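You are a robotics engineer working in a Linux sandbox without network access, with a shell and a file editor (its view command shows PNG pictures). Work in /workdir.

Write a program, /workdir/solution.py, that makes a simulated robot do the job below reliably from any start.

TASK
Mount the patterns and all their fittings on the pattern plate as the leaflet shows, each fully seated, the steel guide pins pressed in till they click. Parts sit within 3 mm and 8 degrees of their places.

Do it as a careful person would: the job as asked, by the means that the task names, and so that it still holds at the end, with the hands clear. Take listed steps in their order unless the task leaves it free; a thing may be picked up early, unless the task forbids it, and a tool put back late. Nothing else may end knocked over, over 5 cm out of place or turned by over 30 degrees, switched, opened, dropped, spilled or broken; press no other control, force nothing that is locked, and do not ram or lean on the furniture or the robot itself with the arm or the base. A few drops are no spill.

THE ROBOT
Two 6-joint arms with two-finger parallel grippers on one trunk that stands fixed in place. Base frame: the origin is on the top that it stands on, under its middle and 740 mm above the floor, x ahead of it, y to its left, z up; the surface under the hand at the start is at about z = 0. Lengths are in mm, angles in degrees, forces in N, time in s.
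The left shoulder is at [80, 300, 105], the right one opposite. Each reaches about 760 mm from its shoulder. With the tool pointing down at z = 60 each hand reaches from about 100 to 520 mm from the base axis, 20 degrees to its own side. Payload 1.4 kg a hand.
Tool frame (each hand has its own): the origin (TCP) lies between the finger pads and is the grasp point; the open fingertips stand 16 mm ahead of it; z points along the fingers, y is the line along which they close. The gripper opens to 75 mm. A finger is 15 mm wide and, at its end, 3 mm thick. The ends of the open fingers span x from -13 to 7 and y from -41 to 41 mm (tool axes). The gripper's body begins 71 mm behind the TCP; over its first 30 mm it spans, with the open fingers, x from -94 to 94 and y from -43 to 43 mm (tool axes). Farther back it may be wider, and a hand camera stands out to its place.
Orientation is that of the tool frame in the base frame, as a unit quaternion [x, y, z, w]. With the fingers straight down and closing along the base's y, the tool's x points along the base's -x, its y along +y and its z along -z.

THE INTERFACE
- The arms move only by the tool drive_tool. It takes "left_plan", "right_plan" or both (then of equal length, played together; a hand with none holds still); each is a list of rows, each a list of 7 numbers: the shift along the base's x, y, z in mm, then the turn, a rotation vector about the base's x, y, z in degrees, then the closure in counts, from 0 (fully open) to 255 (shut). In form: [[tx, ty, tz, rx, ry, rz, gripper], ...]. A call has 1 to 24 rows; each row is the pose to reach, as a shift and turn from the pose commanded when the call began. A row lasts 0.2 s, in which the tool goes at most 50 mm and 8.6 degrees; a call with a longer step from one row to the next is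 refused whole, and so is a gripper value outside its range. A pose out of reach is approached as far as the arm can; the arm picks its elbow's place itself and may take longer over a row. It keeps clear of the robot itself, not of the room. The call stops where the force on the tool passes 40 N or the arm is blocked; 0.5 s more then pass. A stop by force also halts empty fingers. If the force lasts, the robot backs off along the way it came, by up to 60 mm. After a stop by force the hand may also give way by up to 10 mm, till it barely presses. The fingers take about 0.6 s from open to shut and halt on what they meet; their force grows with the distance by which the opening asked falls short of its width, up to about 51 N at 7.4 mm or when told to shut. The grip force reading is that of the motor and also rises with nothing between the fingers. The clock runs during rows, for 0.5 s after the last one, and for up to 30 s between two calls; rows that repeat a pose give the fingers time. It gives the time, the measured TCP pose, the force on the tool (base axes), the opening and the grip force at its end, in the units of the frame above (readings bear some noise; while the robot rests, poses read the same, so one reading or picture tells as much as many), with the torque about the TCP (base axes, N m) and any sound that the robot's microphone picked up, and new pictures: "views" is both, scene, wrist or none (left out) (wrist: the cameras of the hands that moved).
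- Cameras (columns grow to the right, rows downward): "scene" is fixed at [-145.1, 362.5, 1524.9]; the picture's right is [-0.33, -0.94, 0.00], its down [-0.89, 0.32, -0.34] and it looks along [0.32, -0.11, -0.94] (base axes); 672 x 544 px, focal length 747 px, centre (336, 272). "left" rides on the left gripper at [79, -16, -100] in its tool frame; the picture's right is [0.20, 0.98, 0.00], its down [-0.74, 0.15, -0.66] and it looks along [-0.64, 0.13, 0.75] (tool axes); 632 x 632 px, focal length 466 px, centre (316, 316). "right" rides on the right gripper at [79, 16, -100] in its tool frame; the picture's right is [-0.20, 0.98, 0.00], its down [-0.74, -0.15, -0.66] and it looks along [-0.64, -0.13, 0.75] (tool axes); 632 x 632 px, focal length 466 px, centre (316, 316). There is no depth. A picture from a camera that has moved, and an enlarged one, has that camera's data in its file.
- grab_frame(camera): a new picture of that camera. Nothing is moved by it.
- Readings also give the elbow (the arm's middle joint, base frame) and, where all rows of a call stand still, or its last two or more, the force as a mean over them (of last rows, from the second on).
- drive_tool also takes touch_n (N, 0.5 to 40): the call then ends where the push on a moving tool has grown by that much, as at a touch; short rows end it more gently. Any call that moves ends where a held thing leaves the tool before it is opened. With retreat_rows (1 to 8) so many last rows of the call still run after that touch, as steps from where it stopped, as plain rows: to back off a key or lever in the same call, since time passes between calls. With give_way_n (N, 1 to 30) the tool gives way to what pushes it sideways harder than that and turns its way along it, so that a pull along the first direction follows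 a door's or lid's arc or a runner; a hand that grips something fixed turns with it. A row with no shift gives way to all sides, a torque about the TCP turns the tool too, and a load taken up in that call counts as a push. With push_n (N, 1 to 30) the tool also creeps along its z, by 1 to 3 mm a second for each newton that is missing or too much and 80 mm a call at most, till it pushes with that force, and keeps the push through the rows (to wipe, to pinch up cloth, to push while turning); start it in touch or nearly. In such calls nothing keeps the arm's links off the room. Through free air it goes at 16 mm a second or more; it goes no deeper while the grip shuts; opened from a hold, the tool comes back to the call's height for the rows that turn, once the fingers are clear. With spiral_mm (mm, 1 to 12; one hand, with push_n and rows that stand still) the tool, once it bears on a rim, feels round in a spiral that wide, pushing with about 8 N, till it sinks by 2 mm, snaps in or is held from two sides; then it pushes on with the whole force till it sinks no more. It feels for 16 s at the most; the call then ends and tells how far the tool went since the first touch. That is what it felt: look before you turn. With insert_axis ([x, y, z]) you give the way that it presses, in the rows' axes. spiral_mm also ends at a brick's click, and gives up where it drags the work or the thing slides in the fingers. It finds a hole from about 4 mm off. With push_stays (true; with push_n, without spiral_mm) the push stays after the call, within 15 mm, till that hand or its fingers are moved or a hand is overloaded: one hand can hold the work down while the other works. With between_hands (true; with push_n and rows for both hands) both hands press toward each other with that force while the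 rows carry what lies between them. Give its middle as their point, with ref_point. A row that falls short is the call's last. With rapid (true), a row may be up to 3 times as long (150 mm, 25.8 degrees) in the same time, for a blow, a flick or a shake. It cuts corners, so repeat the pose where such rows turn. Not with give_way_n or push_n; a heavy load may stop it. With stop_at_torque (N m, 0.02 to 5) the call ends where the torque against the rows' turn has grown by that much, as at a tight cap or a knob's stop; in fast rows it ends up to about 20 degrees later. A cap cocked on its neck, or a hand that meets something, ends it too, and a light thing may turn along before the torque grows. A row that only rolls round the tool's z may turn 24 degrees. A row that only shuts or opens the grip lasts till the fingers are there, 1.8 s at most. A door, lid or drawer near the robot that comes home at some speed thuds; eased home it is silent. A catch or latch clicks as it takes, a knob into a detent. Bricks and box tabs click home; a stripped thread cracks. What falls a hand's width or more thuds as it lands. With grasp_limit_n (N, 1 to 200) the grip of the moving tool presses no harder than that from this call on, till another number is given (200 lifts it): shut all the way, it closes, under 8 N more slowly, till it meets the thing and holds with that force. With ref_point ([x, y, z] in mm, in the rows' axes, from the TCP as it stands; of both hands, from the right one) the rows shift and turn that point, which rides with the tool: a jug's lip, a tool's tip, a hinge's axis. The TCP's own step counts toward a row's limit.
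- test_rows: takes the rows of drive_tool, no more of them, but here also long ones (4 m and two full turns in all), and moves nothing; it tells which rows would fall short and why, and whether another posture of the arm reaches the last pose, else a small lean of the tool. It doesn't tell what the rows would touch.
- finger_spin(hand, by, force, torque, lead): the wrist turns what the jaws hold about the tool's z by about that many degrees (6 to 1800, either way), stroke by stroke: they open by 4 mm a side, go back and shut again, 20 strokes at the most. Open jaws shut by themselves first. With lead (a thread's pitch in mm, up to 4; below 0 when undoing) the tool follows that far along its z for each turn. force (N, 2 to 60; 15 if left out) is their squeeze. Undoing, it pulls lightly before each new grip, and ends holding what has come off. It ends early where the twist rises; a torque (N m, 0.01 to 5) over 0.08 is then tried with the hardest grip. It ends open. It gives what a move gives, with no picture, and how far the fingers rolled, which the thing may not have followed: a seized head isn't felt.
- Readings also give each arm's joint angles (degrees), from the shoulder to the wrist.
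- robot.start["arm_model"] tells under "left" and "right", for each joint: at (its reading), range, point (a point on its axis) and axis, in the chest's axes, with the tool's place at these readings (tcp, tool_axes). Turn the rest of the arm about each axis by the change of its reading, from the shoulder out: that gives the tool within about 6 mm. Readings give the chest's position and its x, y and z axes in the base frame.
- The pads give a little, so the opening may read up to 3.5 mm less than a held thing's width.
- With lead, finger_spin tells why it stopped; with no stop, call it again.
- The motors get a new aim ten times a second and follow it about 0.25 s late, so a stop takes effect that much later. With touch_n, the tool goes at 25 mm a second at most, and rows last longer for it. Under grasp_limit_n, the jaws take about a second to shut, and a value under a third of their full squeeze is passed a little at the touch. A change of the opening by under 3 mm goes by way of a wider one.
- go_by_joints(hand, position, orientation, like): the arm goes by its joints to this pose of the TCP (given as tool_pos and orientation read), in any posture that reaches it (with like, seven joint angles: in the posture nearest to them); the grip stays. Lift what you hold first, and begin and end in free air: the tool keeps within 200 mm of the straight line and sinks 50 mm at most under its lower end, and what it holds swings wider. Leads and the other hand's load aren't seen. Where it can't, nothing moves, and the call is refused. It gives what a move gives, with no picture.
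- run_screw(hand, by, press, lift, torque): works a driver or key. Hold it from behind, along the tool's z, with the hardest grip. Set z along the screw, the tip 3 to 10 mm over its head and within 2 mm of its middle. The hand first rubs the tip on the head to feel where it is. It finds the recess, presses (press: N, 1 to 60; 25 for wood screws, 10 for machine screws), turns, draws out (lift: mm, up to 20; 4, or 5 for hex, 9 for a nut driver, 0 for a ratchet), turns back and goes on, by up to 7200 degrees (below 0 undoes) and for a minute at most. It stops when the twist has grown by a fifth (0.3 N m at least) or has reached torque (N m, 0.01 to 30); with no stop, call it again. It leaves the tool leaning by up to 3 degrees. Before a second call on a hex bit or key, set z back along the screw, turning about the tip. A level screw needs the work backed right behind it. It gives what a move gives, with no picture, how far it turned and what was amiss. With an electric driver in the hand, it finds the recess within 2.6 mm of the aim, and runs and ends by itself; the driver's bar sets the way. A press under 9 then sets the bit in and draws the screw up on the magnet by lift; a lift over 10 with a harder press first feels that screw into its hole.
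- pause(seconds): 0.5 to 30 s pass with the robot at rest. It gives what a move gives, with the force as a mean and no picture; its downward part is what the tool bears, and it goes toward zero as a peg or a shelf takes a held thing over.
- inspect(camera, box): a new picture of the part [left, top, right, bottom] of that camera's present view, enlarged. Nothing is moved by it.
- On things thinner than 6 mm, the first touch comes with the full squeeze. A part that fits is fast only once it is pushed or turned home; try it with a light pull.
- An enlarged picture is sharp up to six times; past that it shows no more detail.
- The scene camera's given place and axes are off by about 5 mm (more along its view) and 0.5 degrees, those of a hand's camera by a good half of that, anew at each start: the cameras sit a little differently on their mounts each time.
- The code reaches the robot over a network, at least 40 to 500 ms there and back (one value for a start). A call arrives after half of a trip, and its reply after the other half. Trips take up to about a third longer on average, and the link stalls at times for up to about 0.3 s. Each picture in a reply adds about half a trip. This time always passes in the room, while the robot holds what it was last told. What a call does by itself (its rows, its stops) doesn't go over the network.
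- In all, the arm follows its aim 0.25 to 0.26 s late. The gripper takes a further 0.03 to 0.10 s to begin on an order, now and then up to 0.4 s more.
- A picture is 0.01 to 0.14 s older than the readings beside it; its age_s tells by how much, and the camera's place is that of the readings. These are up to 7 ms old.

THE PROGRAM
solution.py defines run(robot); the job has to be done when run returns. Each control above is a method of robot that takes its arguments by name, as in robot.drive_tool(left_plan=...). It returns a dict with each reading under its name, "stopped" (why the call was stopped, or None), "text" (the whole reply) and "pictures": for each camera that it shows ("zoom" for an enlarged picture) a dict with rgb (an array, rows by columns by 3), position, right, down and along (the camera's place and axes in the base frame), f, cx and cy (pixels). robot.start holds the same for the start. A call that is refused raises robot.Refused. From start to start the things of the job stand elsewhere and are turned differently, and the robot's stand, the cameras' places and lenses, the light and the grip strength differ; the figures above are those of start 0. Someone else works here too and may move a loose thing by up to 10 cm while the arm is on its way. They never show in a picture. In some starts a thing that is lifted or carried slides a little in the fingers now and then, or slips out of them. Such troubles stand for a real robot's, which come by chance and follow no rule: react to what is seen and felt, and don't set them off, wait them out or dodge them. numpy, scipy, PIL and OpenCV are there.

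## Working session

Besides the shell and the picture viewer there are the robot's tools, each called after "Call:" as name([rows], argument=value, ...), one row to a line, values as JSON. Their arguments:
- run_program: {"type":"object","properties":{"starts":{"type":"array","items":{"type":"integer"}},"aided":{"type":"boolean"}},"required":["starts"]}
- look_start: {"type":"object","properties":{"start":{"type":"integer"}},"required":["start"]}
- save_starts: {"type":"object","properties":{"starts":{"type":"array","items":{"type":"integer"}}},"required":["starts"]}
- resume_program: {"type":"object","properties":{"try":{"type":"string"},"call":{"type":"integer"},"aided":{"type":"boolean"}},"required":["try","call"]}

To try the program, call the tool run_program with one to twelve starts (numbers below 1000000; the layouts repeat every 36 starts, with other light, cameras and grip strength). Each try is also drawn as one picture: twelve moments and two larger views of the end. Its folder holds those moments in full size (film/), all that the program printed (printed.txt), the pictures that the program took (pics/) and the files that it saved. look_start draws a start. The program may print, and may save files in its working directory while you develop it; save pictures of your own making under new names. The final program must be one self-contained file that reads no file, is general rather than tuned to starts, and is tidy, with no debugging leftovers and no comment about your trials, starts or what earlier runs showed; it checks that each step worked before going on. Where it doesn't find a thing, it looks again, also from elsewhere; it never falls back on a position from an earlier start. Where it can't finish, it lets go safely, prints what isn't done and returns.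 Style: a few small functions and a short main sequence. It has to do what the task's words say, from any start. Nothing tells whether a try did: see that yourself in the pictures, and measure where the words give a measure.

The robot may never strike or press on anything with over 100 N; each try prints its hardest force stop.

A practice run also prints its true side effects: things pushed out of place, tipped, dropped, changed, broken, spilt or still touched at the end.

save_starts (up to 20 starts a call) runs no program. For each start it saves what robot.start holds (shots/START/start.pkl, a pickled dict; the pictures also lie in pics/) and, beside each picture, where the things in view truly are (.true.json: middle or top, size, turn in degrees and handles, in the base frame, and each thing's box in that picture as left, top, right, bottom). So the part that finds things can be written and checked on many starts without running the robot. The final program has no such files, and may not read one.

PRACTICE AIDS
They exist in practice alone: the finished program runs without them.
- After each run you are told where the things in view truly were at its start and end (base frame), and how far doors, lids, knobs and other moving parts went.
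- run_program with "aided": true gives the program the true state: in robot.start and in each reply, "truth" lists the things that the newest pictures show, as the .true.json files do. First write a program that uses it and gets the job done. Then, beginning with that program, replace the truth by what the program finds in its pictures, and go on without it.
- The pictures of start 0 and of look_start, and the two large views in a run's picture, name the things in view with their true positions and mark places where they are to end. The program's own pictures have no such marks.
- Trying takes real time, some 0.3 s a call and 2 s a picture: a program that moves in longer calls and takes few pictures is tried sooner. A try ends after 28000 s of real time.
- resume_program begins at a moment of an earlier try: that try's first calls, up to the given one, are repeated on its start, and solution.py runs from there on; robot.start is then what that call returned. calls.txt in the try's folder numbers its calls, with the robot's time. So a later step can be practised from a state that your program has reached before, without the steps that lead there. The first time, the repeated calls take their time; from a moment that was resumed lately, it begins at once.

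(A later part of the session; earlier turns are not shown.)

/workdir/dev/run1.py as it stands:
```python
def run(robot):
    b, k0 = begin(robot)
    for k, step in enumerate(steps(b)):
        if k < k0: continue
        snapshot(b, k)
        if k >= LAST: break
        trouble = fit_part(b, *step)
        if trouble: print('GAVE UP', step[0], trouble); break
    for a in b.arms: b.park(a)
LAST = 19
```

```bash
cd /workdir && ls && wc -l src/* dev/*.py && cat build.sh && cat src/a_geom.py src/b_shapes.py
```

```text
build.sh
dev
mont.py
pics
runs
shots
solution.py
src
start0
v
   105 src/a_geom.py
   191 src/b_shapes.py
   254 src/c_vision.py
   159 src/d_arm.py
    94 src/e_room.py
   199 src/f_survey.py
   180 src/g_find.py
   148 src/h_plan.py
   177 src/i_handle.py
    80 src/j_main.py
    13 dev/cache.py
    29 dev/cal2.py
    26 dev/calfit.py
    22 dev/cover.py
    11 dev/det.py
    26 dev/det2.py
     4 dev/ed.py
    39 dev/exp1.py
    12 dev/exp2.py
    13 dev/fing.py
     6 dev/fits.py
    13 dev/gview.py
    36 dev/kin.py
    23 dev/lag.py
    24 dev/lag2.py
    19 dev/lag3.py
    64 dev/lib.py
    62 dev/main.py
    10 dev/pics.py
    13 dev/plan24.py
    29 dev/plansim.py
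    51 dev/plate0.py
    20 dev/rec.py
    19 dev/rect.py
    10 dev/run1.py
    96 dev/shape.py
    14 dev/t1.py
    18 dev/tap.py
    30 dev/x1.py
    18 dev/x2.py
  2357 total
#!/bin/bash
# build.sh            final;   build.sh dev/run1.py [snapshot file]   dev
cd /workdir
if [ $# = 0 ]; then cat src/*.py | grep -v '#DBG' > solution.py
else cat src/*.py dev/tap.py dev/main.py $1 > solution.py
  if [ -n "$2" ]; then n=$(basename $2 .pkl | sed 's/snap_//'); echo "RESUME = ($n, '$(base64 -w0 $2)')" >> solution.py; fi
fi
python3 -c "import ast;ast.parse(open('solution.py').read())" && wc -l solution.py
"""Mount the patterns and their fittings on the pattern plate, in the leaflet's order.

Lengths are in mm and angles in degrees. A pose is a 4 x 4 matrix; joints are
(yaw, shoulder, elbow, wrist pitch, wrist swing, roll).
"""
from collections import Counter
from dataclasses import dataclass, replace
from functools import cache, cached_property
from itertools import islice, product

import cv2
import numpy as np
from numpy.linalg import inv, norm
from scipy.optimize import least_squares
from scipy.spatial import ConvexHull
from scipy.spatial.transform import Rotation

# ---------------------------------------------------------------- geometry

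X, Y, Z = 0, 1, 2


def rot(axis, degrees):
    """Rotation matrices about one axis, for any array of angles."""
    angle = np.radians(degrees)
    i, j = (axis + 1) % 3, (axis + 2) % 3
    R = np.zeros(np.shape(angle) + (3, 3))
    R[..., axis, axis] = 1
    R[..., i, i] = R[..., j, j] = np.cos(angle)
    R[..., j, i], R[..., i, j] = np.sin(angle), -np.sin(angle)
    return R


def pose(p=(0, 0, 0), R=np.eye(3)):
    T = np.zeros(np.broadcast_shapes(np.shape(R)[:-2], np.shape(p)[:-1]) + (4, 4))
    T[..., :3, :3], T[..., :3, 3], T[..., 3, 3] = R, p, 1
    return T


def flat(x, y, z=0, yaw=0):
    return pose((x, y, z), rot(Z, yaw))


def lifted(T, dz):
    return pose(np.multiply.outer(dz, (0, 0, 1))) @ T


def apply(T, points):
    return np.asarray(points, float) @ np.swapaxes(T[..., :3, :3], -1, -2) + T[..., None, :3, 3]


def twist(d):
    """The pose of a shift and a rotation vector."""
    d = np.asarray(d, float)
    return pose(d[..., :3], Rotation.from_rotvec(d[..., 3:], degrees=True).as_matrix())


def untwist(T):
    return np.concatenate([T[..., :3, 3], Rotation.from_matrix(T[..., :3, :3]).as_rotvec(degrees=True)], -1)


def gap(A, B):
    """Shift and turn from pose A to pose B, in the axes they are given in."""
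    return untwist(pose(B[..., :3, 3] - A[..., :3, 3], B[..., :3, :3] @ np.swapaxes(A[..., :3, :3], -1, -2)))


def yaw_of(T):
    return np.degrees(np.arctan2(T[0, 1] * -1, T[1, 1]))


# -------------------------------------------------------------- kinematics

SHOULDER, UPPER_ARM, FOREARM, WRIST, HAND = (20, 0, 105), 264, (-60, 0, 245), 74, (44, 0, 166.3)


def links(q):
    """Poses of upper arm, forearm, wrist and tool in the frame of an arm's foot."""
    q = np.asarray(q, float)
    upper = pose(R=rot(Z, q[..., 0])) @ pose(SHOULDER, rot(Y, q[..., 1]))
    fore = upper @ pose((0, 0, UPPER_ARM), rot(Y, q[..., 2]))
    wrist = fore @ pose(FOREARM, rot(Y, q[..., 3]))
    return upper, fore, wrist, wrist @ pose((0, 0, WRIST), rot(X, q[..., 4]) @ rot(Z, q[..., 5])) @ pose(HAND)


def joints_for(T):
    """Joints that put the tool at T, in the frame of an arm's foot; NaN where it is too far."""
    R = T[..., :3, :3]
    w = T[..., :3, 3] - R @ HAND
    yaw = np.degrees(np.arctan2(w[..., 1], w[..., 0]))
    M = rot(Z, -yaw) @ R
    pitch = np.arctan2(M[..., 0, 2], M[..., 2, 2]) % (2 * np.pi)
    r = np.hypot(w[..., 0], w[..., 1]) - SHOULDER[0] - WRIST * np.sin(pitch)
    z = w[..., 2] - SHOULDER[2] - WRIST * np.cos(pitch)
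    fore = norm(FOREARM)
    cosine = (r * r + z * z - UPPER_ARM ** 2 - fore ** 2) / (2 * UPPER_ARM * fore)
    bend = np.arccos(np.where(abs(cosine) < 1, cosine, np.nan))
    shoulder = np.arctan2(r, z) - np.arctan2(fore * np.sin(bend), UPPER_ARM + fore * np.cos(bend))
    elbow = bend + np.arctan2(-FOREARM[0], FOREARM[2])
    swing, roll = np.arcsin(np.clip(-M[..., 1, 2], -1, 1)), np.arctan2(M[..., 1, 0], M[..., 1, 1])
    return np.degrees(np.stack([np.radians(yaw), shoulder, elbow, pitch - shoulder - elbow, swing, roll], -1))


def pointing(yaw, tilt):
    """Fingers down, leaning by tilt toward the heading yaw, and closing across it."""
    return rot(Z, yaw) @ rot(Y, 180 - np.asarray(tilt))


# ------------------------------------------------------------------ shapes

PLATE_TOP, RECESS_FLOOR, PLAY, RACK_TOP = 20, 14, 0.85, 20
RING = rot(Z, np.arange(0, 360, 10))[:, :, X]


def circle(x, y, radius, z=0):
    return RING * radius + (x, y, z)


def hull(points):
    return cv2.convexHull(points[:, :2].astype(np.float32), returnPoints=False)[:, 0]


def box(x, y, length, width, corner=0.01):
    """The four corner circles of a rounded rectangle."""
    return [(x + i * (length / 2 - corner), y + j * (width / 2 - corner), corner) for i in (-1, 1) for j in (-1, 1)]


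def border(circles, grow=0):
    """The convex outline round some circles, counter-clockwise."""
    points = np.vstack([circle(x, y, r + grow) for x, y, r in circles])
    return points[hull(points)]


def slab(circles, top, bottom=0, bevel=1):
    return np.vstack([border(circles, grow) + (0, 0, z) for grow, z in ((0, bottom), (0, top - bevel), (-bevel, top))])


def lathe(*profile):
    return np.vstack([circle(0, 0, r, z) for r, z in profile])


def arch(radius, width, bottom, top):
    half = circle(0, 0, radius)[:19]
    side = np.vstack([np.c_[half[:, X], half[:, Z], half[:, Y] + top - radius], [(-radius, 0, bottom), (radius, 0, bottom)]])
    return np.vstack([side + (0, y, 0) for y in (-width / 2, width / 2)])


def pin(colour, radius, *profile):
    peg = profile[0][1]
    return Shape(colour, [lathe(*profile), lathe((radius - 1, 0), (radius, 1), (radius, peg))], None, 0, peg)


@dataclass
class Shape:
    colour: str
    solids: list  # convex point sets, the foot at z = 0
    hole: tuple = None  # x and z of the mouth of its hole
    symmetry: int = 360  # the least turn after which it looks the same; 0 if it is round
    peg: float = 0  # the length of its peg, if it is a pin

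    @cached_property
    def corners(self):
        points = np.vstack(self.solids)
        return points[ConvexHull(points).vertices]

    @cached_property
    def centre(self):
        return (self.corners.min(0) + self.corners.max(0)) / 2

    @cached_property
    def probes(self):
        """Its corners, and points round its foot."""
        foot = self.corners[hull(self.corners[:, :2])] * (1, 1, 0)
        return np.vstack([self.corners[::3], between(foot, *along(foot, 6))[:0 if self.peg else None]])

    @cached_property
    def stances(self):
        """Its poses at rest on a level, with its centre over the origin: upright, and for a pin lying."""
        turns = [np.eye(3)]
        if self.peg:
            (shoulder, low), (tip, high) = self.solids[0][[0, len(RING)]][:, [X, Z]]
            turns.append(rot(Y, 90 + np.degrees(np.arctan2(shoulder - tip, high - low))))
        return [pose(np.append(-(R @ self.centre)[:2], -(self.corners @ R[Z]).min()), R) for R in turns]


SHAPES = {
    "sprue base": Shape("yellow", [slab([(0, 0, 23)], 25)], (0, 25), 0),
    "runner bar": Shape("yellow", [slab(box(-8.5, 0, 124, 18, 1.2), 20), slab([(53.5, 0, 17)], 23)], (53.5, 23)),
    "gate block": Shape("yellow", [slab(box(0, 0, 18, 26, 1.2), 18)], None, 180),
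    "flange pattern": Shape("red", [slab([(0, 0, 26), (37, 0, 11), (-37, 0, 11)], 18), slab([(0, 0, 19)], 34, 18),
                                    slab([(37, 0, 7.3)], 21.5, 18), slab([(-37, 0, 7.3)], 21.5, 18)], (0, 34), 180),
    "wheel pattern": Shape("red", [slab([(0, 0, 28)], 27.5, 0, 2), slab([(0, 0, 14)], 31, 27)], (0, 31), 0),
    "bearing pattern": Shape("red", [slab(box(0, 0, 92, 36, 1.2), 16), arch(24.5, 29, 16, 50),
                                     slab([(36.6, 0, 7)], 20, 16), slab([(-36.6, 0, 7)], 20, 16)], None, 180),
    "lever pattern": Shape("red", [slab([(-22.5, 0, 22), (32.5, 0, 12)], 18), slab([(-22.5, 0, 17)], 31, 18),
                                   slab([(32.5, 0, 8.4)], 24, 18)], (-22.5, 31)),
    "core print": pin("black", 6.1, (11.5, 11), (10.5, 30), (9.5, 31)),
    "sprue pin": pin("green", 6.1, (13.5, 11), (10.5, 80), (9.5, 81)),
    "riser pin": pin("blue", 6.1, (15, 11), (13.5, 53), (11, 59), (6, 61.5), (1, 62)),
    "guide pin": pin("steel", 5, (8, 12), (8, 52), (4, 64)),
    "bush": Shape("black", [slab([(0, 0, 14)], 14)], (0, 14), 0),
    "plate": Shape("white", [slab(box(0, 0, 380, 220), PLATE_TOP, 0, 0)]),
    "rack": Shape("wood", [slab(box(0, 0, 253, 122), RACK_TOP, 0, 0)], None, 180),
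    "leaflet": Shape("white", [np.array([(147 * s, y, 263 * s) for s in (k / 20, (k + 1) / 20) for y in (-210, 210)])
                               for k in range(20)] + [slab(box(95, 0, 190, 420), 3, 0, 0)]),
}
RACK_HOLES = [(x, y, RACK_TOP) for x in (-97.5, -32.5, 32.5, 97.5) for y in (-32.5, 32.5)]
BUSHES = [(163, 83), (-163, -83)]

# Where the parts of leaflet steps 2 to 4 lie on the plate: x, y and turn.
RECESSES = [
    ("runner bar", 94.5, 0, 0), ("runner bar", -94.5, 0, 180), ("sprue base", 0, 0, 0),
    ("flange pattern", -78, 62, 0), ("wheel pattern", 78, 64, 0),
    ("bearing pattern", -78, -55, 0), ("lever pattern", 100.5, -58.5, 0),
    *[("gate block", x, y, 0) for x in (-78, 78) for y in (-22.8, 22.8)],
]
WANTED = Counter(kind for kind, *_ in RECESSES) + Counter({"core print": 3, "sprue pin": 1, "riser pin": 2, "guide pin": 2})


def along(polygon, step):
    """Evenly spaced places on a closed polygon: for each, its side and how far along it lies."""
    lengths = norm(np.roll(polygon, -1, 0) - polygon, axis=1) + 1e-9
    ends = np.cumsum(lengths)
    places = np.arange(step / 2, ends[-1], step)
    side = np.searchsorted(ends, places)
    return side, 1 - (ends[side] - places) / lengths[side]


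def between(polygon, side, share):
    return polygon[side] + (np.roll(polygon, -1, 0) - polygon)[side] * share[:, None]


def normals(polygon):
    """Outward normals of the sides of a counter-clockwise polygon."""
    d = (np.roll(polygon, -1, 0) - polygon)[:, :2]
    return np.c_[d[:, Y], -d[:, X]] / (norm(d, axis=1, keepdims=True) + 1e-9)


def outside(polygon, points):
    """About how far the points lie outside a convex polygon; negative inside."""
    n = normals(polygon)
    return (points[:, :2] @ n.T - (n * polygon[:, :2]).sum(1)).max(1)


def recess_edge():
    """Points round the blue recess in the plate's top, and their outward directions."""
    feet = [apply(flat(x, y, 0, turn), solid[solid[:, Z] == 0])
            for kind, x, y, turn in RECESSES for solid in SHAPES[kind].solids]
    outlines = [border([(x, y, PLAY) for x, y, _ in foot]) for foot in feet if len(foot)]
    points, outward = [], []
    for outline in outlines:
        side, share = along(outline, 3)
        p = between(outline, side, share)
        free = np.all([outside(other, p) > 2 for other in outlines if other is not outline], 0)
        points.append(p[free] + (0, 0, PLATE_TOP))
        outward.append(normals(outline)[side][free])
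    return np.vstack(points), np.pad(np.vstack(outward), ((0, 0), (0, 1)))


RECESS_EDGE, RECESS_OUTWARD = recess_edge()


@dataclass(eq=False)
class Thing:
    kind: str
    pose: np.ndarray
    floor: float = -10  # what lies below this height is sunk into something
    score: float = 0

    @property
    def shape(self):
        return SHAPES[self.kind]

    @property
    def solids(self):
        return [apply(self.pose, solid) for solid in self.shape.solids]

    @property
    def middle(self):
        return apply(self.pose, [self.shape.centre])[0]

    @property
    def corners(self):
        return apply(self.pose, self.shape.corners)


def block(xs, ys, z):
    return [(x, y, z) for x in xs for y in ys]


def gripper_solids(opening):
    """The fingers and the body of a gripper in its tool frame, as pairs of rectangles."""
    cuts = [(16, -9, 3), (-12, -32, 8), (-59, -90, 25)]
    fingers = [[block((back, 5), (side * opening / 2, side * (opening / 2 + thick)), z) for z, back, thick in pair]
               for side in (-1, 1) for pair in (cuts[:2], cuts[1:])]
    half = max(45, opening / 2 + 32)
    return np.array(fingers + [[block((-100, 6), (-half, half), z) for z in (-59, -95)]], float)
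```

```bash
cd /workdir && cat src/c_vision.py src/d_arm.py
```

```text
# ------------------------------------------------------------------ vision


def tint(rgb, colour):
    """How strongly pixels show a colour: about 0 for the table, 1 or more for a part."""
    r, g, b = np.moveaxis(np.log(rgb + 8), -1, 0)
    if colour == "red":
        return (r - g - 0.3) / 0.6
    if colour == "yellow":
        return (g - b - 0.3) / 0.7
    if colour == "blue":
        return (b - r + 0.1) / 0.5
    if colour == "green":
        return (g - r + 0.1) / 0.7
    if colour == "black":
        return -r
    if colour == "wood":
        return 2 * r - b
    return g + (b - r)


class View:
    """A picture with the true pose of its camera."""

    def __init__(self, picture, camera):
        self.rgb = cv2.GaussianBlur(picture["rgb"].astype(np.float32), (0, 0), 0.7)
        self.focal, self.centre = picture["f"], np.array([picture["cx"], picture["cy"]]) - 0.5
        self.camera = camera
        self.open = np.ones(self.rgb.shape[:2], np.uint8)

    def local(self, points):
        return (points - self.camera[:3, 3]) @ self.camera[:3, :3]

    def pixels(self, local):
        return self.centre + self.focal * local[..., :2] / np.maximum(local[..., 2:], 5)

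    def project(self, points):
        return self.pixels(self.local(points))

    def ground(self, uv, z):
        """Where the rays of these pixels meet the level z."""
        rays = np.insert((np.asarray(uv) - self.centre) / self.focal, 2, 1, -1) @ self.camera[:3, :3].T
        return self.camera[:3, 3] + rays * (z - self.camera[Z, 3]) / np.minimum(rays[..., 2:], -1e-3)

    def paint(self, image, solids, value, margin=0):
        for solid in solids:
            local = self.local(solid.reshape(-1, 3))
            ahead, behind = local[local[:, Z] > 20], local[local[:, Z] <= 20, None]
            if len(ahead):
                cut = ahead + (behind - ahead) * (20 - ahead[:, Z:]) / (behind - ahead)[..., Z:]
                uv = self.pixels(np.vstack([ahead, *cut])).clip(-8000, 8000)
                corners = np.round(uv[hull(uv)] * 4).astype(np.int32)
                cv2.fillConvexPoly(image, corners, value, shift=2)
                if margin:
                    cv2.polylines(image, [corners], True, value, 2 * margin, shift=2)
        return image


def read(image, uv, smooth=cv2.INTER_NEAREST):
    """The image's values at these pixels; 0 beyond its edge."""
    flat_uv = uv.reshape(-1, uv.shape[-2], 2).astype(np.float32)
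    return cv2.remap(image, flat_uv, None, smooth).reshape(uv.shape[:-1] + image.shape[2:])


@dataclass
class Edges:
    points: np.ndarray  # in the thing's own frame
    outward: np.ndarray  # in the picture
    coloured: np.ndarray  # whether the thing's colour ends there


def part_edges(view, thing):
    """A thing's silhouette, and the mouth of its hole."""
    shape = thing.shape
    curves = shape.solids + ([circle(shape.hole[0], 0, 7, shape.hole[1])] if shape.hole else [])
    pixels = [view.project(apply(thing.pose, curve)) for curve in curves]
    orders = [hull(uv) for uv in pixels]
    polygons = [uv[order] for uv, order in zip(pixels, orders)]
    rows = []
    for k, polygon in enumerate(polygons):
        side, share = along(polygon, np.clip(np.ptp(polygon, axis=0).max() / 30, 1.5, 4))
        solid = k < len(shape.solids)
        free = np.ones(len(side), bool)
        for j in range(len(shape.solids) * solid):
            free &= (j == k) | (outside(polygons[j], between(polygon, side, share)) > 1)
        coloured = solid and shape.colour != "steel" and (k == 0 or shape.hole is not None or shape.symmetry > 0)
        points = between(curves[k][orders[k]], side, share)
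        rows.append(np.c_[points, normals(polygon)[side], np.full(len(side), coloured)][free])
    rows = np.vstack(rows)
    rows = rows[apply(thing.pose, rows[:, :3])[:, Z] > thing.floor]
    return Edges(rows[:, :3], rows[:, 3:5], rows[:, 5] > 0)


def plate_edges(view, plate):
    """The recess and the rim of the plate's top."""
    rim = border(box(0, 0, 380, 220))
    side, share = along(rim, 6)
    points = np.vstack([RECESS_EDGE, between(rim, side, share) + (0, 0, PLATE_TOP)])
    outward = np.vstack([RECESS_OUTWARD, np.pad(normals(rim)[side], ((0, 0), (0, 1)))])
    tangent = view.project(apply(plate.pose, points + outward @ rot(Z, 90))) - view.project(apply(plate.pose, points))
    tangent /= norm(tangent, axis=1, keepdims=True) + 1e-9
    return Edges(points, np.c_[tangent[:, Y], -tangent[:, X]], np.arange(len(points)) < len(RECESS_EDGE))


def edge_offsets(view, uv, edges, colour, reach):
    """How far outward the picture's edge lies from each pixel, and whether there is one."""
    steps = np.arange(-reach - 3, reach + 3.1, 0.5)
    profile = read(view.rgb, uv[:, None] + edges.outward[:, None] * steps[:, None], cv2.INTER_LINEAR)
    light = (profile + 30) ** 2.3
    slope = 43 * norm(np.gradient(light, axis=1), axis=2) / light.mean((1, 2))[:, None]
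    shade = tint(profile, colour)
    ends = np.clip((np.roll(shade, 5, 1) - np.roll(shade, -5, 1)) / 0.4, 0, 1)
    peak = (slope >= np.roll(slope, 1, 1)) & (slope >= np.roll(slope, -1, 1)) & (abs(steps) <= reach)
    worth = peak * np.minimum(slope, 4) * np.where(edges.coloured[:, None], ends, 1)
    best = (worth * np.exp(-(steps / reach) ** 2)).argmax(1).clip(1, len(steps) - 2)
    before, at, after = (slope[np.arange(len(uv)), best + k] for k in (-1, 0, 1))
    offset = steps[best] + 0.5 * np.clip((before - after) / (2 * (before - 2 * at + after) - 1e-6), -1, 1)
    return offset, worth[np.arange(len(uv)), best] > 1


def unhidden(view, thing, others):
    """Where a thing's outline can be seen: neither behind one of the others nor against its own colour."""
    distance = np.inf if thing.kind in ("plate", "rack") else norm(view.local(thing.middle))
    hiding = [t for t in others if t is not thing and t.kind not in ("plate", "rack")
              and (norm(view.local(t.middle)) < distance or t.shape.colour == thing.shape.colour)]
    mask = view.paint(view.open.copy(), [solid for t in hiding for solid in t.solids], 0)
    return cv2.erode(mask, np.ones((5, 5)), borderValue=0)


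def edge_pulls(view, thing, visible, reach, axes):
    """For each visible point of a thing's outline: how a move of the thing shifts it, and where the edge lies."""
    edges = (plate_edges if thing.kind == "plate" else part_edges)(view, thing)
    points = apply(thing.pose, edges.points)
    if not len(points):
        return np.zeros((0, 10))
    uv, local = view.project(points), view.local(points)
    offset, found = edge_offsets(view, uv, edges, "blue" if thing.kind == "plate" else thing.shape.colour, reach)
    counted = edges.coloured | (thing.shape.colour == "steel")
    pull = np.c_[edges.outward, -(edges.outward * local[:, :2]).sum(1) / local[:, Z]] * view.focal / local[:, 2:]
    pull = pull @ view.camera[:3, :3].T @ axes[:3, :3]
    rows = np.c_[pull, np.radians(np.cross(apply(inv(axes), points), pull)), offset, found & (counted | (reach < 6)),
                 counted, np.maximum(1, 0.5 * view.focal / local[:, Z])]
    return rows[(read(visible, uv) > 0) & (local[:, Z] > 30)]


@dataclass
class Fit:
    move: np.ndarray
    share: float  # of the visible outline that lies on an edge in the picture
    count: int
    spread: np.ndarray  # covariance of shift and turn


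def fit(view, things, sigma, reach, axes=None, others=()):
    """The move that puts the outlines of some things, together, onto the edges in the picture.

    sigma tells how far they may be off, as shift and turn in the frame `axes`.
    """
    axes = pose(things[0].middle) if axes is None else axes
    masks = [unhidden(view, thing, others) for thing in things]
    prior, moved, move = np.diag(1 / np.square(sigma, dtype=float)), np.zeros(6), np.eye(4)
    for reach in [*np.geomspace(reach, 2, 2 + int(np.log2(reach))), 2]:
        rows = np.vstack([edge_pulls(view, replace(t, pose=move @ t.pose), m, reach, axes) for t, m in zip(things, masks)])
        if len(rows) < 8:
            return Fit(np.eye(4), 0, 0, inv(prior))
        J, (offset, found, counted, tolerance) = rows[:, :6], rows[:, 6:].T
        step = np.zeros(6)
        for scale in np.maximum(reach / np.array([1, 2, 3, 4, 4]), 0.6):
            weight = found / (1 + ((offset - J @ step) / scale) ** 2) ** 2 / (2 * scale) ** 2
            information = J.T @ (J * weight[:, None]) + prior
            step = np.linalg.solve(information, J.T @ (weight * offset) - prior @ moved)
        moved += step
        move = axes @ twist(moved) @ inv(axes)
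    on_edge = found * (abs(offset - J @ step) < tolerance)
    return Fit(move, on_edge @ counted / max(counted.sum(), 1), int(on_edge.sum()), inv(information))


def best_fit(view, thing, starts, sigma, reach, axes=None, others=()):
    """The best of the fits of a thing that begin with one of some moves; of like ones the first."""
    others, fits = [t for t in others if t is not thing], []
    for start in starts:
        found = fit(view, [replace(thing, pose=start @ thing.pose)], sigma, reach, axes, others)
        fits.append(replace(found, move=found.move @ start))
    return fits[np.argmax([f.share * min(f.count / 40, 1) - 0.03 * (k > 0) for k, f in enumerate(fits)])]


def along_sight(view, thing, distances):
    """Shifts that bring a thing nearer to the camera."""
    ray = view.camera[:3, 3] - thing.middle
    return pose(np.outer(distances, ray / norm(ray)))


def contrast(view, image, poses, inner, outer):
    """For each pose, by how much the image is higher at the inner points than at the outer ones."""
    scores = []
    for chunk in np.array_split(poses, 1 + len(poses) // 2000):
        within, beyond = (view.project(apply(chunk, points)) for points in (inner, outer))
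        steps = (read(image, within) - read(image, beyond)).clip(-0.6, 0.6)
        scores.append((steps * read(view.open, within) * read(view.open, beyond)).mean(1))
    return np.concatenate(scores)


def recess_match(view, poses):
    blue = cv2.GaussianBlur(tint(view.rgb, "blue").clip(0, 1), (0, 0), 2)
    return contrast(view, blue, poses, *((RECESS_EDGE + RECESS_OUTWARD * d)[::4] for d in (-5, 6)))


def leaflet_match(view, poses):
    slope = pose(R=rot(Y, -60.8))
    sheet = border(box(150, 0, 300, 420))
    side, share = along(sheet, 30)
    edge, outward = between(sheet, side, share), np.pad(normals(sheet)[side], ((0, 0), (0, 1)))
    return contrast(view, tint(view.rgb, "white"), poses, *(apply(slope, edge + outward * d) for d in (-9, 9)))


def grid(*ranges):
    """All combinations of values from the ranges, each given as first, last and step."""
    return np.stack(np.meshgrid(*[np.arange(a, b + step / 2, step) for a, b, step in ranges]), -1).reshape(-1, len(ranges))


def best_place(view, kind, match, guesses):
    """The thing at the best of some guesses (x, y, turn), refined."""
    for finer in (np.zeros((1, 3)), grid((-14, 14, 2), (-14, 14, 2), (-4, 4, 1))):
        guesses = guesses + finer
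        poses = pose(np.insert(guesses[:, :2], 2, 0, 1), rot(Z, guesses[:, 2]))
        scores = match(view, poses)
        guesses = guesses[[scores.argmax()]]
    return Thing(kind, poses[scores.argmax()], score=scores.max())


def find_plate(view):
    """The plate's rough pose, sought round the blue in the picture."""
    places = np.insert(grid((150, 620, 8), (-600, 600, 8)), 2, PLATE_TOP, 1)
    blue = read(tint(view.rgb, "blue") * view.open, view.project(places))
    places = places[np.argsort(-blue)[:500], :2]
    return best_place(view, "plate", recess_match, np.array([(x, y, yaw) for x, y in places for yaw in range(0, 360, 5)]))


def find_leaflet(view):
    return best_place(view, "leaflet", leaflet_match, grid((450, 750, 12), (-600, 600, 12), (-24, 24, 4)))


def find_table(view):
    """How far the wooden top reaches: lowest and highest x and y."""
    xs, ys = np.arange(-400, 1300, 10), np.arange(-1400, 1400, 10)
    uv = view.project(np.stack(np.broadcast_arrays(xs[:, None], ys, 0), -1))
    chroma = np.diff(np.log(read(view.rgb, uv) + 8), axis=2)
    near = chroma[(xs > 0) & (xs < 500)][:, abs(ys) < 400].reshape(-1, 2)
    wood = norm(chroma - np.median(near[near.sum(1) < -0.25], 0), axis=2) < 0.11
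    wood = cv2.morphologyEx(wood.astype(np.uint8), cv2.MORPH_OPEN, np.ones((3, 3)))
    spans = [values[wood.sum(axis) > 18] for values, axis in ((xs, 1), (ys, 0))]
    return np.array([max(np.split(span, 1 + np.flatnonzero(np.diff(span) > 250)), key=len)[[0, -1]] for span in spans]).T


# -------------------------------------------------------------------- arms

STIFFNESS = np.array([1.4, 1.4, 1.4, 0.175, 0.175, 0.175])  # of the joints, in N m per degree
TREMBLE = np.array([0.5, 1.2, -1.7, 1.1, 0.6, 0.6])  # a swing of the aim that breaks their friction
TUCKED = np.array([0, -20, 85, 70, 0, 0])
WIDE_OPEN = 75
RANDOM = np.random.default_rng(0)


class Failure(Exception):
    """A step did not work; it may be tried again."""


def camera_pose(picture):
    axes = np.array([picture["right"], picture["down"], picture["along"]]).T
    return pose(picture["position"], Rotation.from_matrix(axes).as_matrix())


def column(x, y, radius, bottom, top):
    return lathe((radius, bottom), (radius, top))[::3] + (x, y, 0)


class Arm:
    """One arm, with the errors of its foot, its joints and its camera mount as far as they are known."""

    def __init__(self, robot, name):
        self.robot, self.name = robot, name
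        self.side = 1 if name == "left" else -1
        self.foot = pose((60, 300 * self.side, 0))
        self.low = np.array([-160 - 12 * self.side, -88, 8, -86, -87, -117])
        self.high = np.array([160 - 12 * self.side, 116, 173, 86, 87, 117])
        model = robot.start["arm_model"][name]
        tool = pose(np.add(model["tcp"], robot.start["chest position"]), np.transpose(model["tool_axes"]))
        self.lens = robot.start["pictures"][name]
        self.mount = twist(untwist(inv(tool) @ camera_pose(self.lens)))
        self.errors = np.zeros(18)
        self.note(robot.start)
        self.aim, self.rest, self.opening = self.q, self.q, WIDE_OPEN
        self.held = None  # the thing in the hand
        self.taken = self.hold = np.eye(4)  # its pose in the tool frame: as it was taken, and as last seen

    def note(self, reply):
        a, s = reply[self.name + "_joint angles"], self.side
        rough = links([-s * a[0], a[1], a[3], a[4], s * (90 - a[5]), -s * a[6]])[3]
        self.q = joints_for(pose(reply[self.name + "_tool_pos"] - self.foot[:3, 3], rough[:3, :3]))
        self.width = reply[self.name + "_grip_width"]
        self.reply = reply

    def frames(self, q, errors=None):
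        errors = self.errors if errors is None else errors
        return [self.foot @ twist(errors[:6]) @ T for T in links(q + errors[6:12])]

    def tool(self, q=None):
        return self.frames(self.q if q is None else q)[3]

    def camera(self, q, errors=None):
        errors = self.errors if errors is None else errors
        return self.frames(q, errors)[3] @ self.mount @ twist(errors[12:])

    def joints(self, T, spare=3):
        """Joint readings at which the tool is truly at T; NaN where it can't be."""
        q = joints_for(inv(self.foot @ twist(self.errors[:6])) @ T) - self.errors[6:12]
        return np.where(((q > self.low + spare) & (q < self.high - spare)).all(-1, keepdims=True), q, np.nan)

    def solids(self, q):
        """Rough solids round the arm, for what it hides and what it may bump."""
        upper, fore, wrist, tool = self.frames(q)
        return [apply(upper, column(0, 0, 55, -45, 300)), apply(fore, column(-35, 0, 62, -35, 270)),
                apply(wrist, column(0, 0, 50, -30, 95)), apply(tool, column(-44, 0, 36, -200, -95)),
                apply(tool, column(88, -18 * self.side, 20, -132, -96))]

    def drive(self, path):
        """Send the joints through the path, a row for each entry."""
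        for first in range(0, len(path), 24):
            rows = path[first:first + 24]
            closure = np.clip(3.4 * (WIDE_OPEN - self.opening), 0, 255)
            plan = np.c_[gap(links(self.aim)[3], links(rows)[3]), np.full(len(rows), closure)]
            self.note(self.robot.drive_tool(**{self.name + "_plan": plan.tolist()}))
            halted = self.reply["stopped"] or "out of reach" in self.reply["text"]
            self.aim = self.q if halted else rows[-1]
            if self.held and self.width < 6:
                raise Failure("it slipped out of the fingers")
            if halted:
                raise Failure("the arm was stopped short")

    def follow(self, *legs, speed=40, rest=2):
        """Run along joint paths one after the other, easing in and out of each."""
        rows, start = [], self.aim
        for leg in legs:
            leg = np.vstack([start, leg])
            dense = blend(leg, np.linspace(0, len(leg) - 1, 200))
            T = links(dense)[3]
            steps = gap(T[:-1], T[1:])
            loads = [norm(steps[:, :3], axis=1) / speed, norm(steps[:, 3:], axis=1) / 7, abs(np.diff(dense, axis=0)).max(1) / 7]
            effort = np.cumsum(np.r_[0, np.max(loads, 0) + 1e-6])
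            ramp = np.arange(int(effort[-1] + 1.2) + (2 if effort[-1] > 1 else 0))
            pace = np.minimum(np.minimum(ramp, ramp[::-1]) + 1, 3)
            rows.append(blend(dense, np.interp(np.cumsum(pace) / pace.sum() * effort[-1], effort, np.arange(200))))
            start = leg[-1]
        self.drive(np.vstack(rows + [start] * rest))

    def line(self, T, shares):
        """Joints on the straight way from the aim to T."""
        here = self.tool(self.aim)
        steps = gap(here, T) * shares[:, None]
        path = self.joints(pose(here[:3, 3] + steps[:, :3], twist(steps)[:, :3, :3] @ here[:3, :3]), 0)
        if np.isnan(path).any():
            raise Failure("the hand can't reach there")
        return path

    def glide(self, *poses):
        """Move the tool straight through some poses."""
        for T in poses:
            self.follow(self.line(T, np.linspace(0.2, 1, 5)), rest=0)

    def creep(self, T, moving=3, strong=2, fading=10):
        """Move the tool to T over some rows, with a tremble that is strong at first and then fades."""
        rows = np.arange(strong + fading)
        swing = (-1) ** rows * np.interp(rows, (strong, rows[-1]), (1, 0))
        self.drive(self.line(T, np.minimum((rows + 1) / moving, 1)) + np.outer(swing, TREMBLE))

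    def settle(self, T, tolerance, tries=3):
        """Creep to T in free air, and learn from where the arm comes to rest how far it sags."""
        for _ in range(tries):
            self.creep(T)
            miss = gap(self.tool(), T)
            print("      settle", miss)  #DBG
            self.aim = self.aim + (self.q - self.aim) * (0.9 if norm(miss[:3]) > 2 else 0.6)
            if norm(miss[:3] * (1, 1, 0.7)) < tolerance:
                return

    def pressing(self, T, point, force):
        """The aim with which the tool, held up at T, presses straight down at a point."""
        q = self.joints(T, 0)
        levers = (apply(self.tool(q + 0.01 * np.eye(6)) @ inv(T), [point])[:, 0, Z] - point[Z]) / np.radians(10)
        return self.tool(q - force * levers / STIFFNESS)

    def grip(self, opening):
        self.opening = opening
        self.drive(np.array([self.aim] * 2))

    def look(self, others=()):
        """A picture of the hand's camera, in which the robot itself is masked."""
        picture = self.robot.grab_frame(camera=self.name)["pictures"][self.name]
        self.q = joints_for(inv(self.foot) @ camera_pose(picture) @ inv(self.mount))
        view = View(picture, self.camera(self.q))
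        view.arm, view.q = self, self.q
        if self.held:
            self.held.pose = self.tool() @ self.hold
        view.paint(view.open, apply(self.tool(), gripper_solids(self.width).reshape(-1, 8, 3)), 0, 3)
        view.paint(view.open, self.solids(self.q)[:1] + list(others), 0)
        return view


def blend(path, at):
    """Points of a path at fractional indices."""
    return np.stack([np.interp(at, np.arange(len(path)), values) for values in np.transpose(path)], -1)
```

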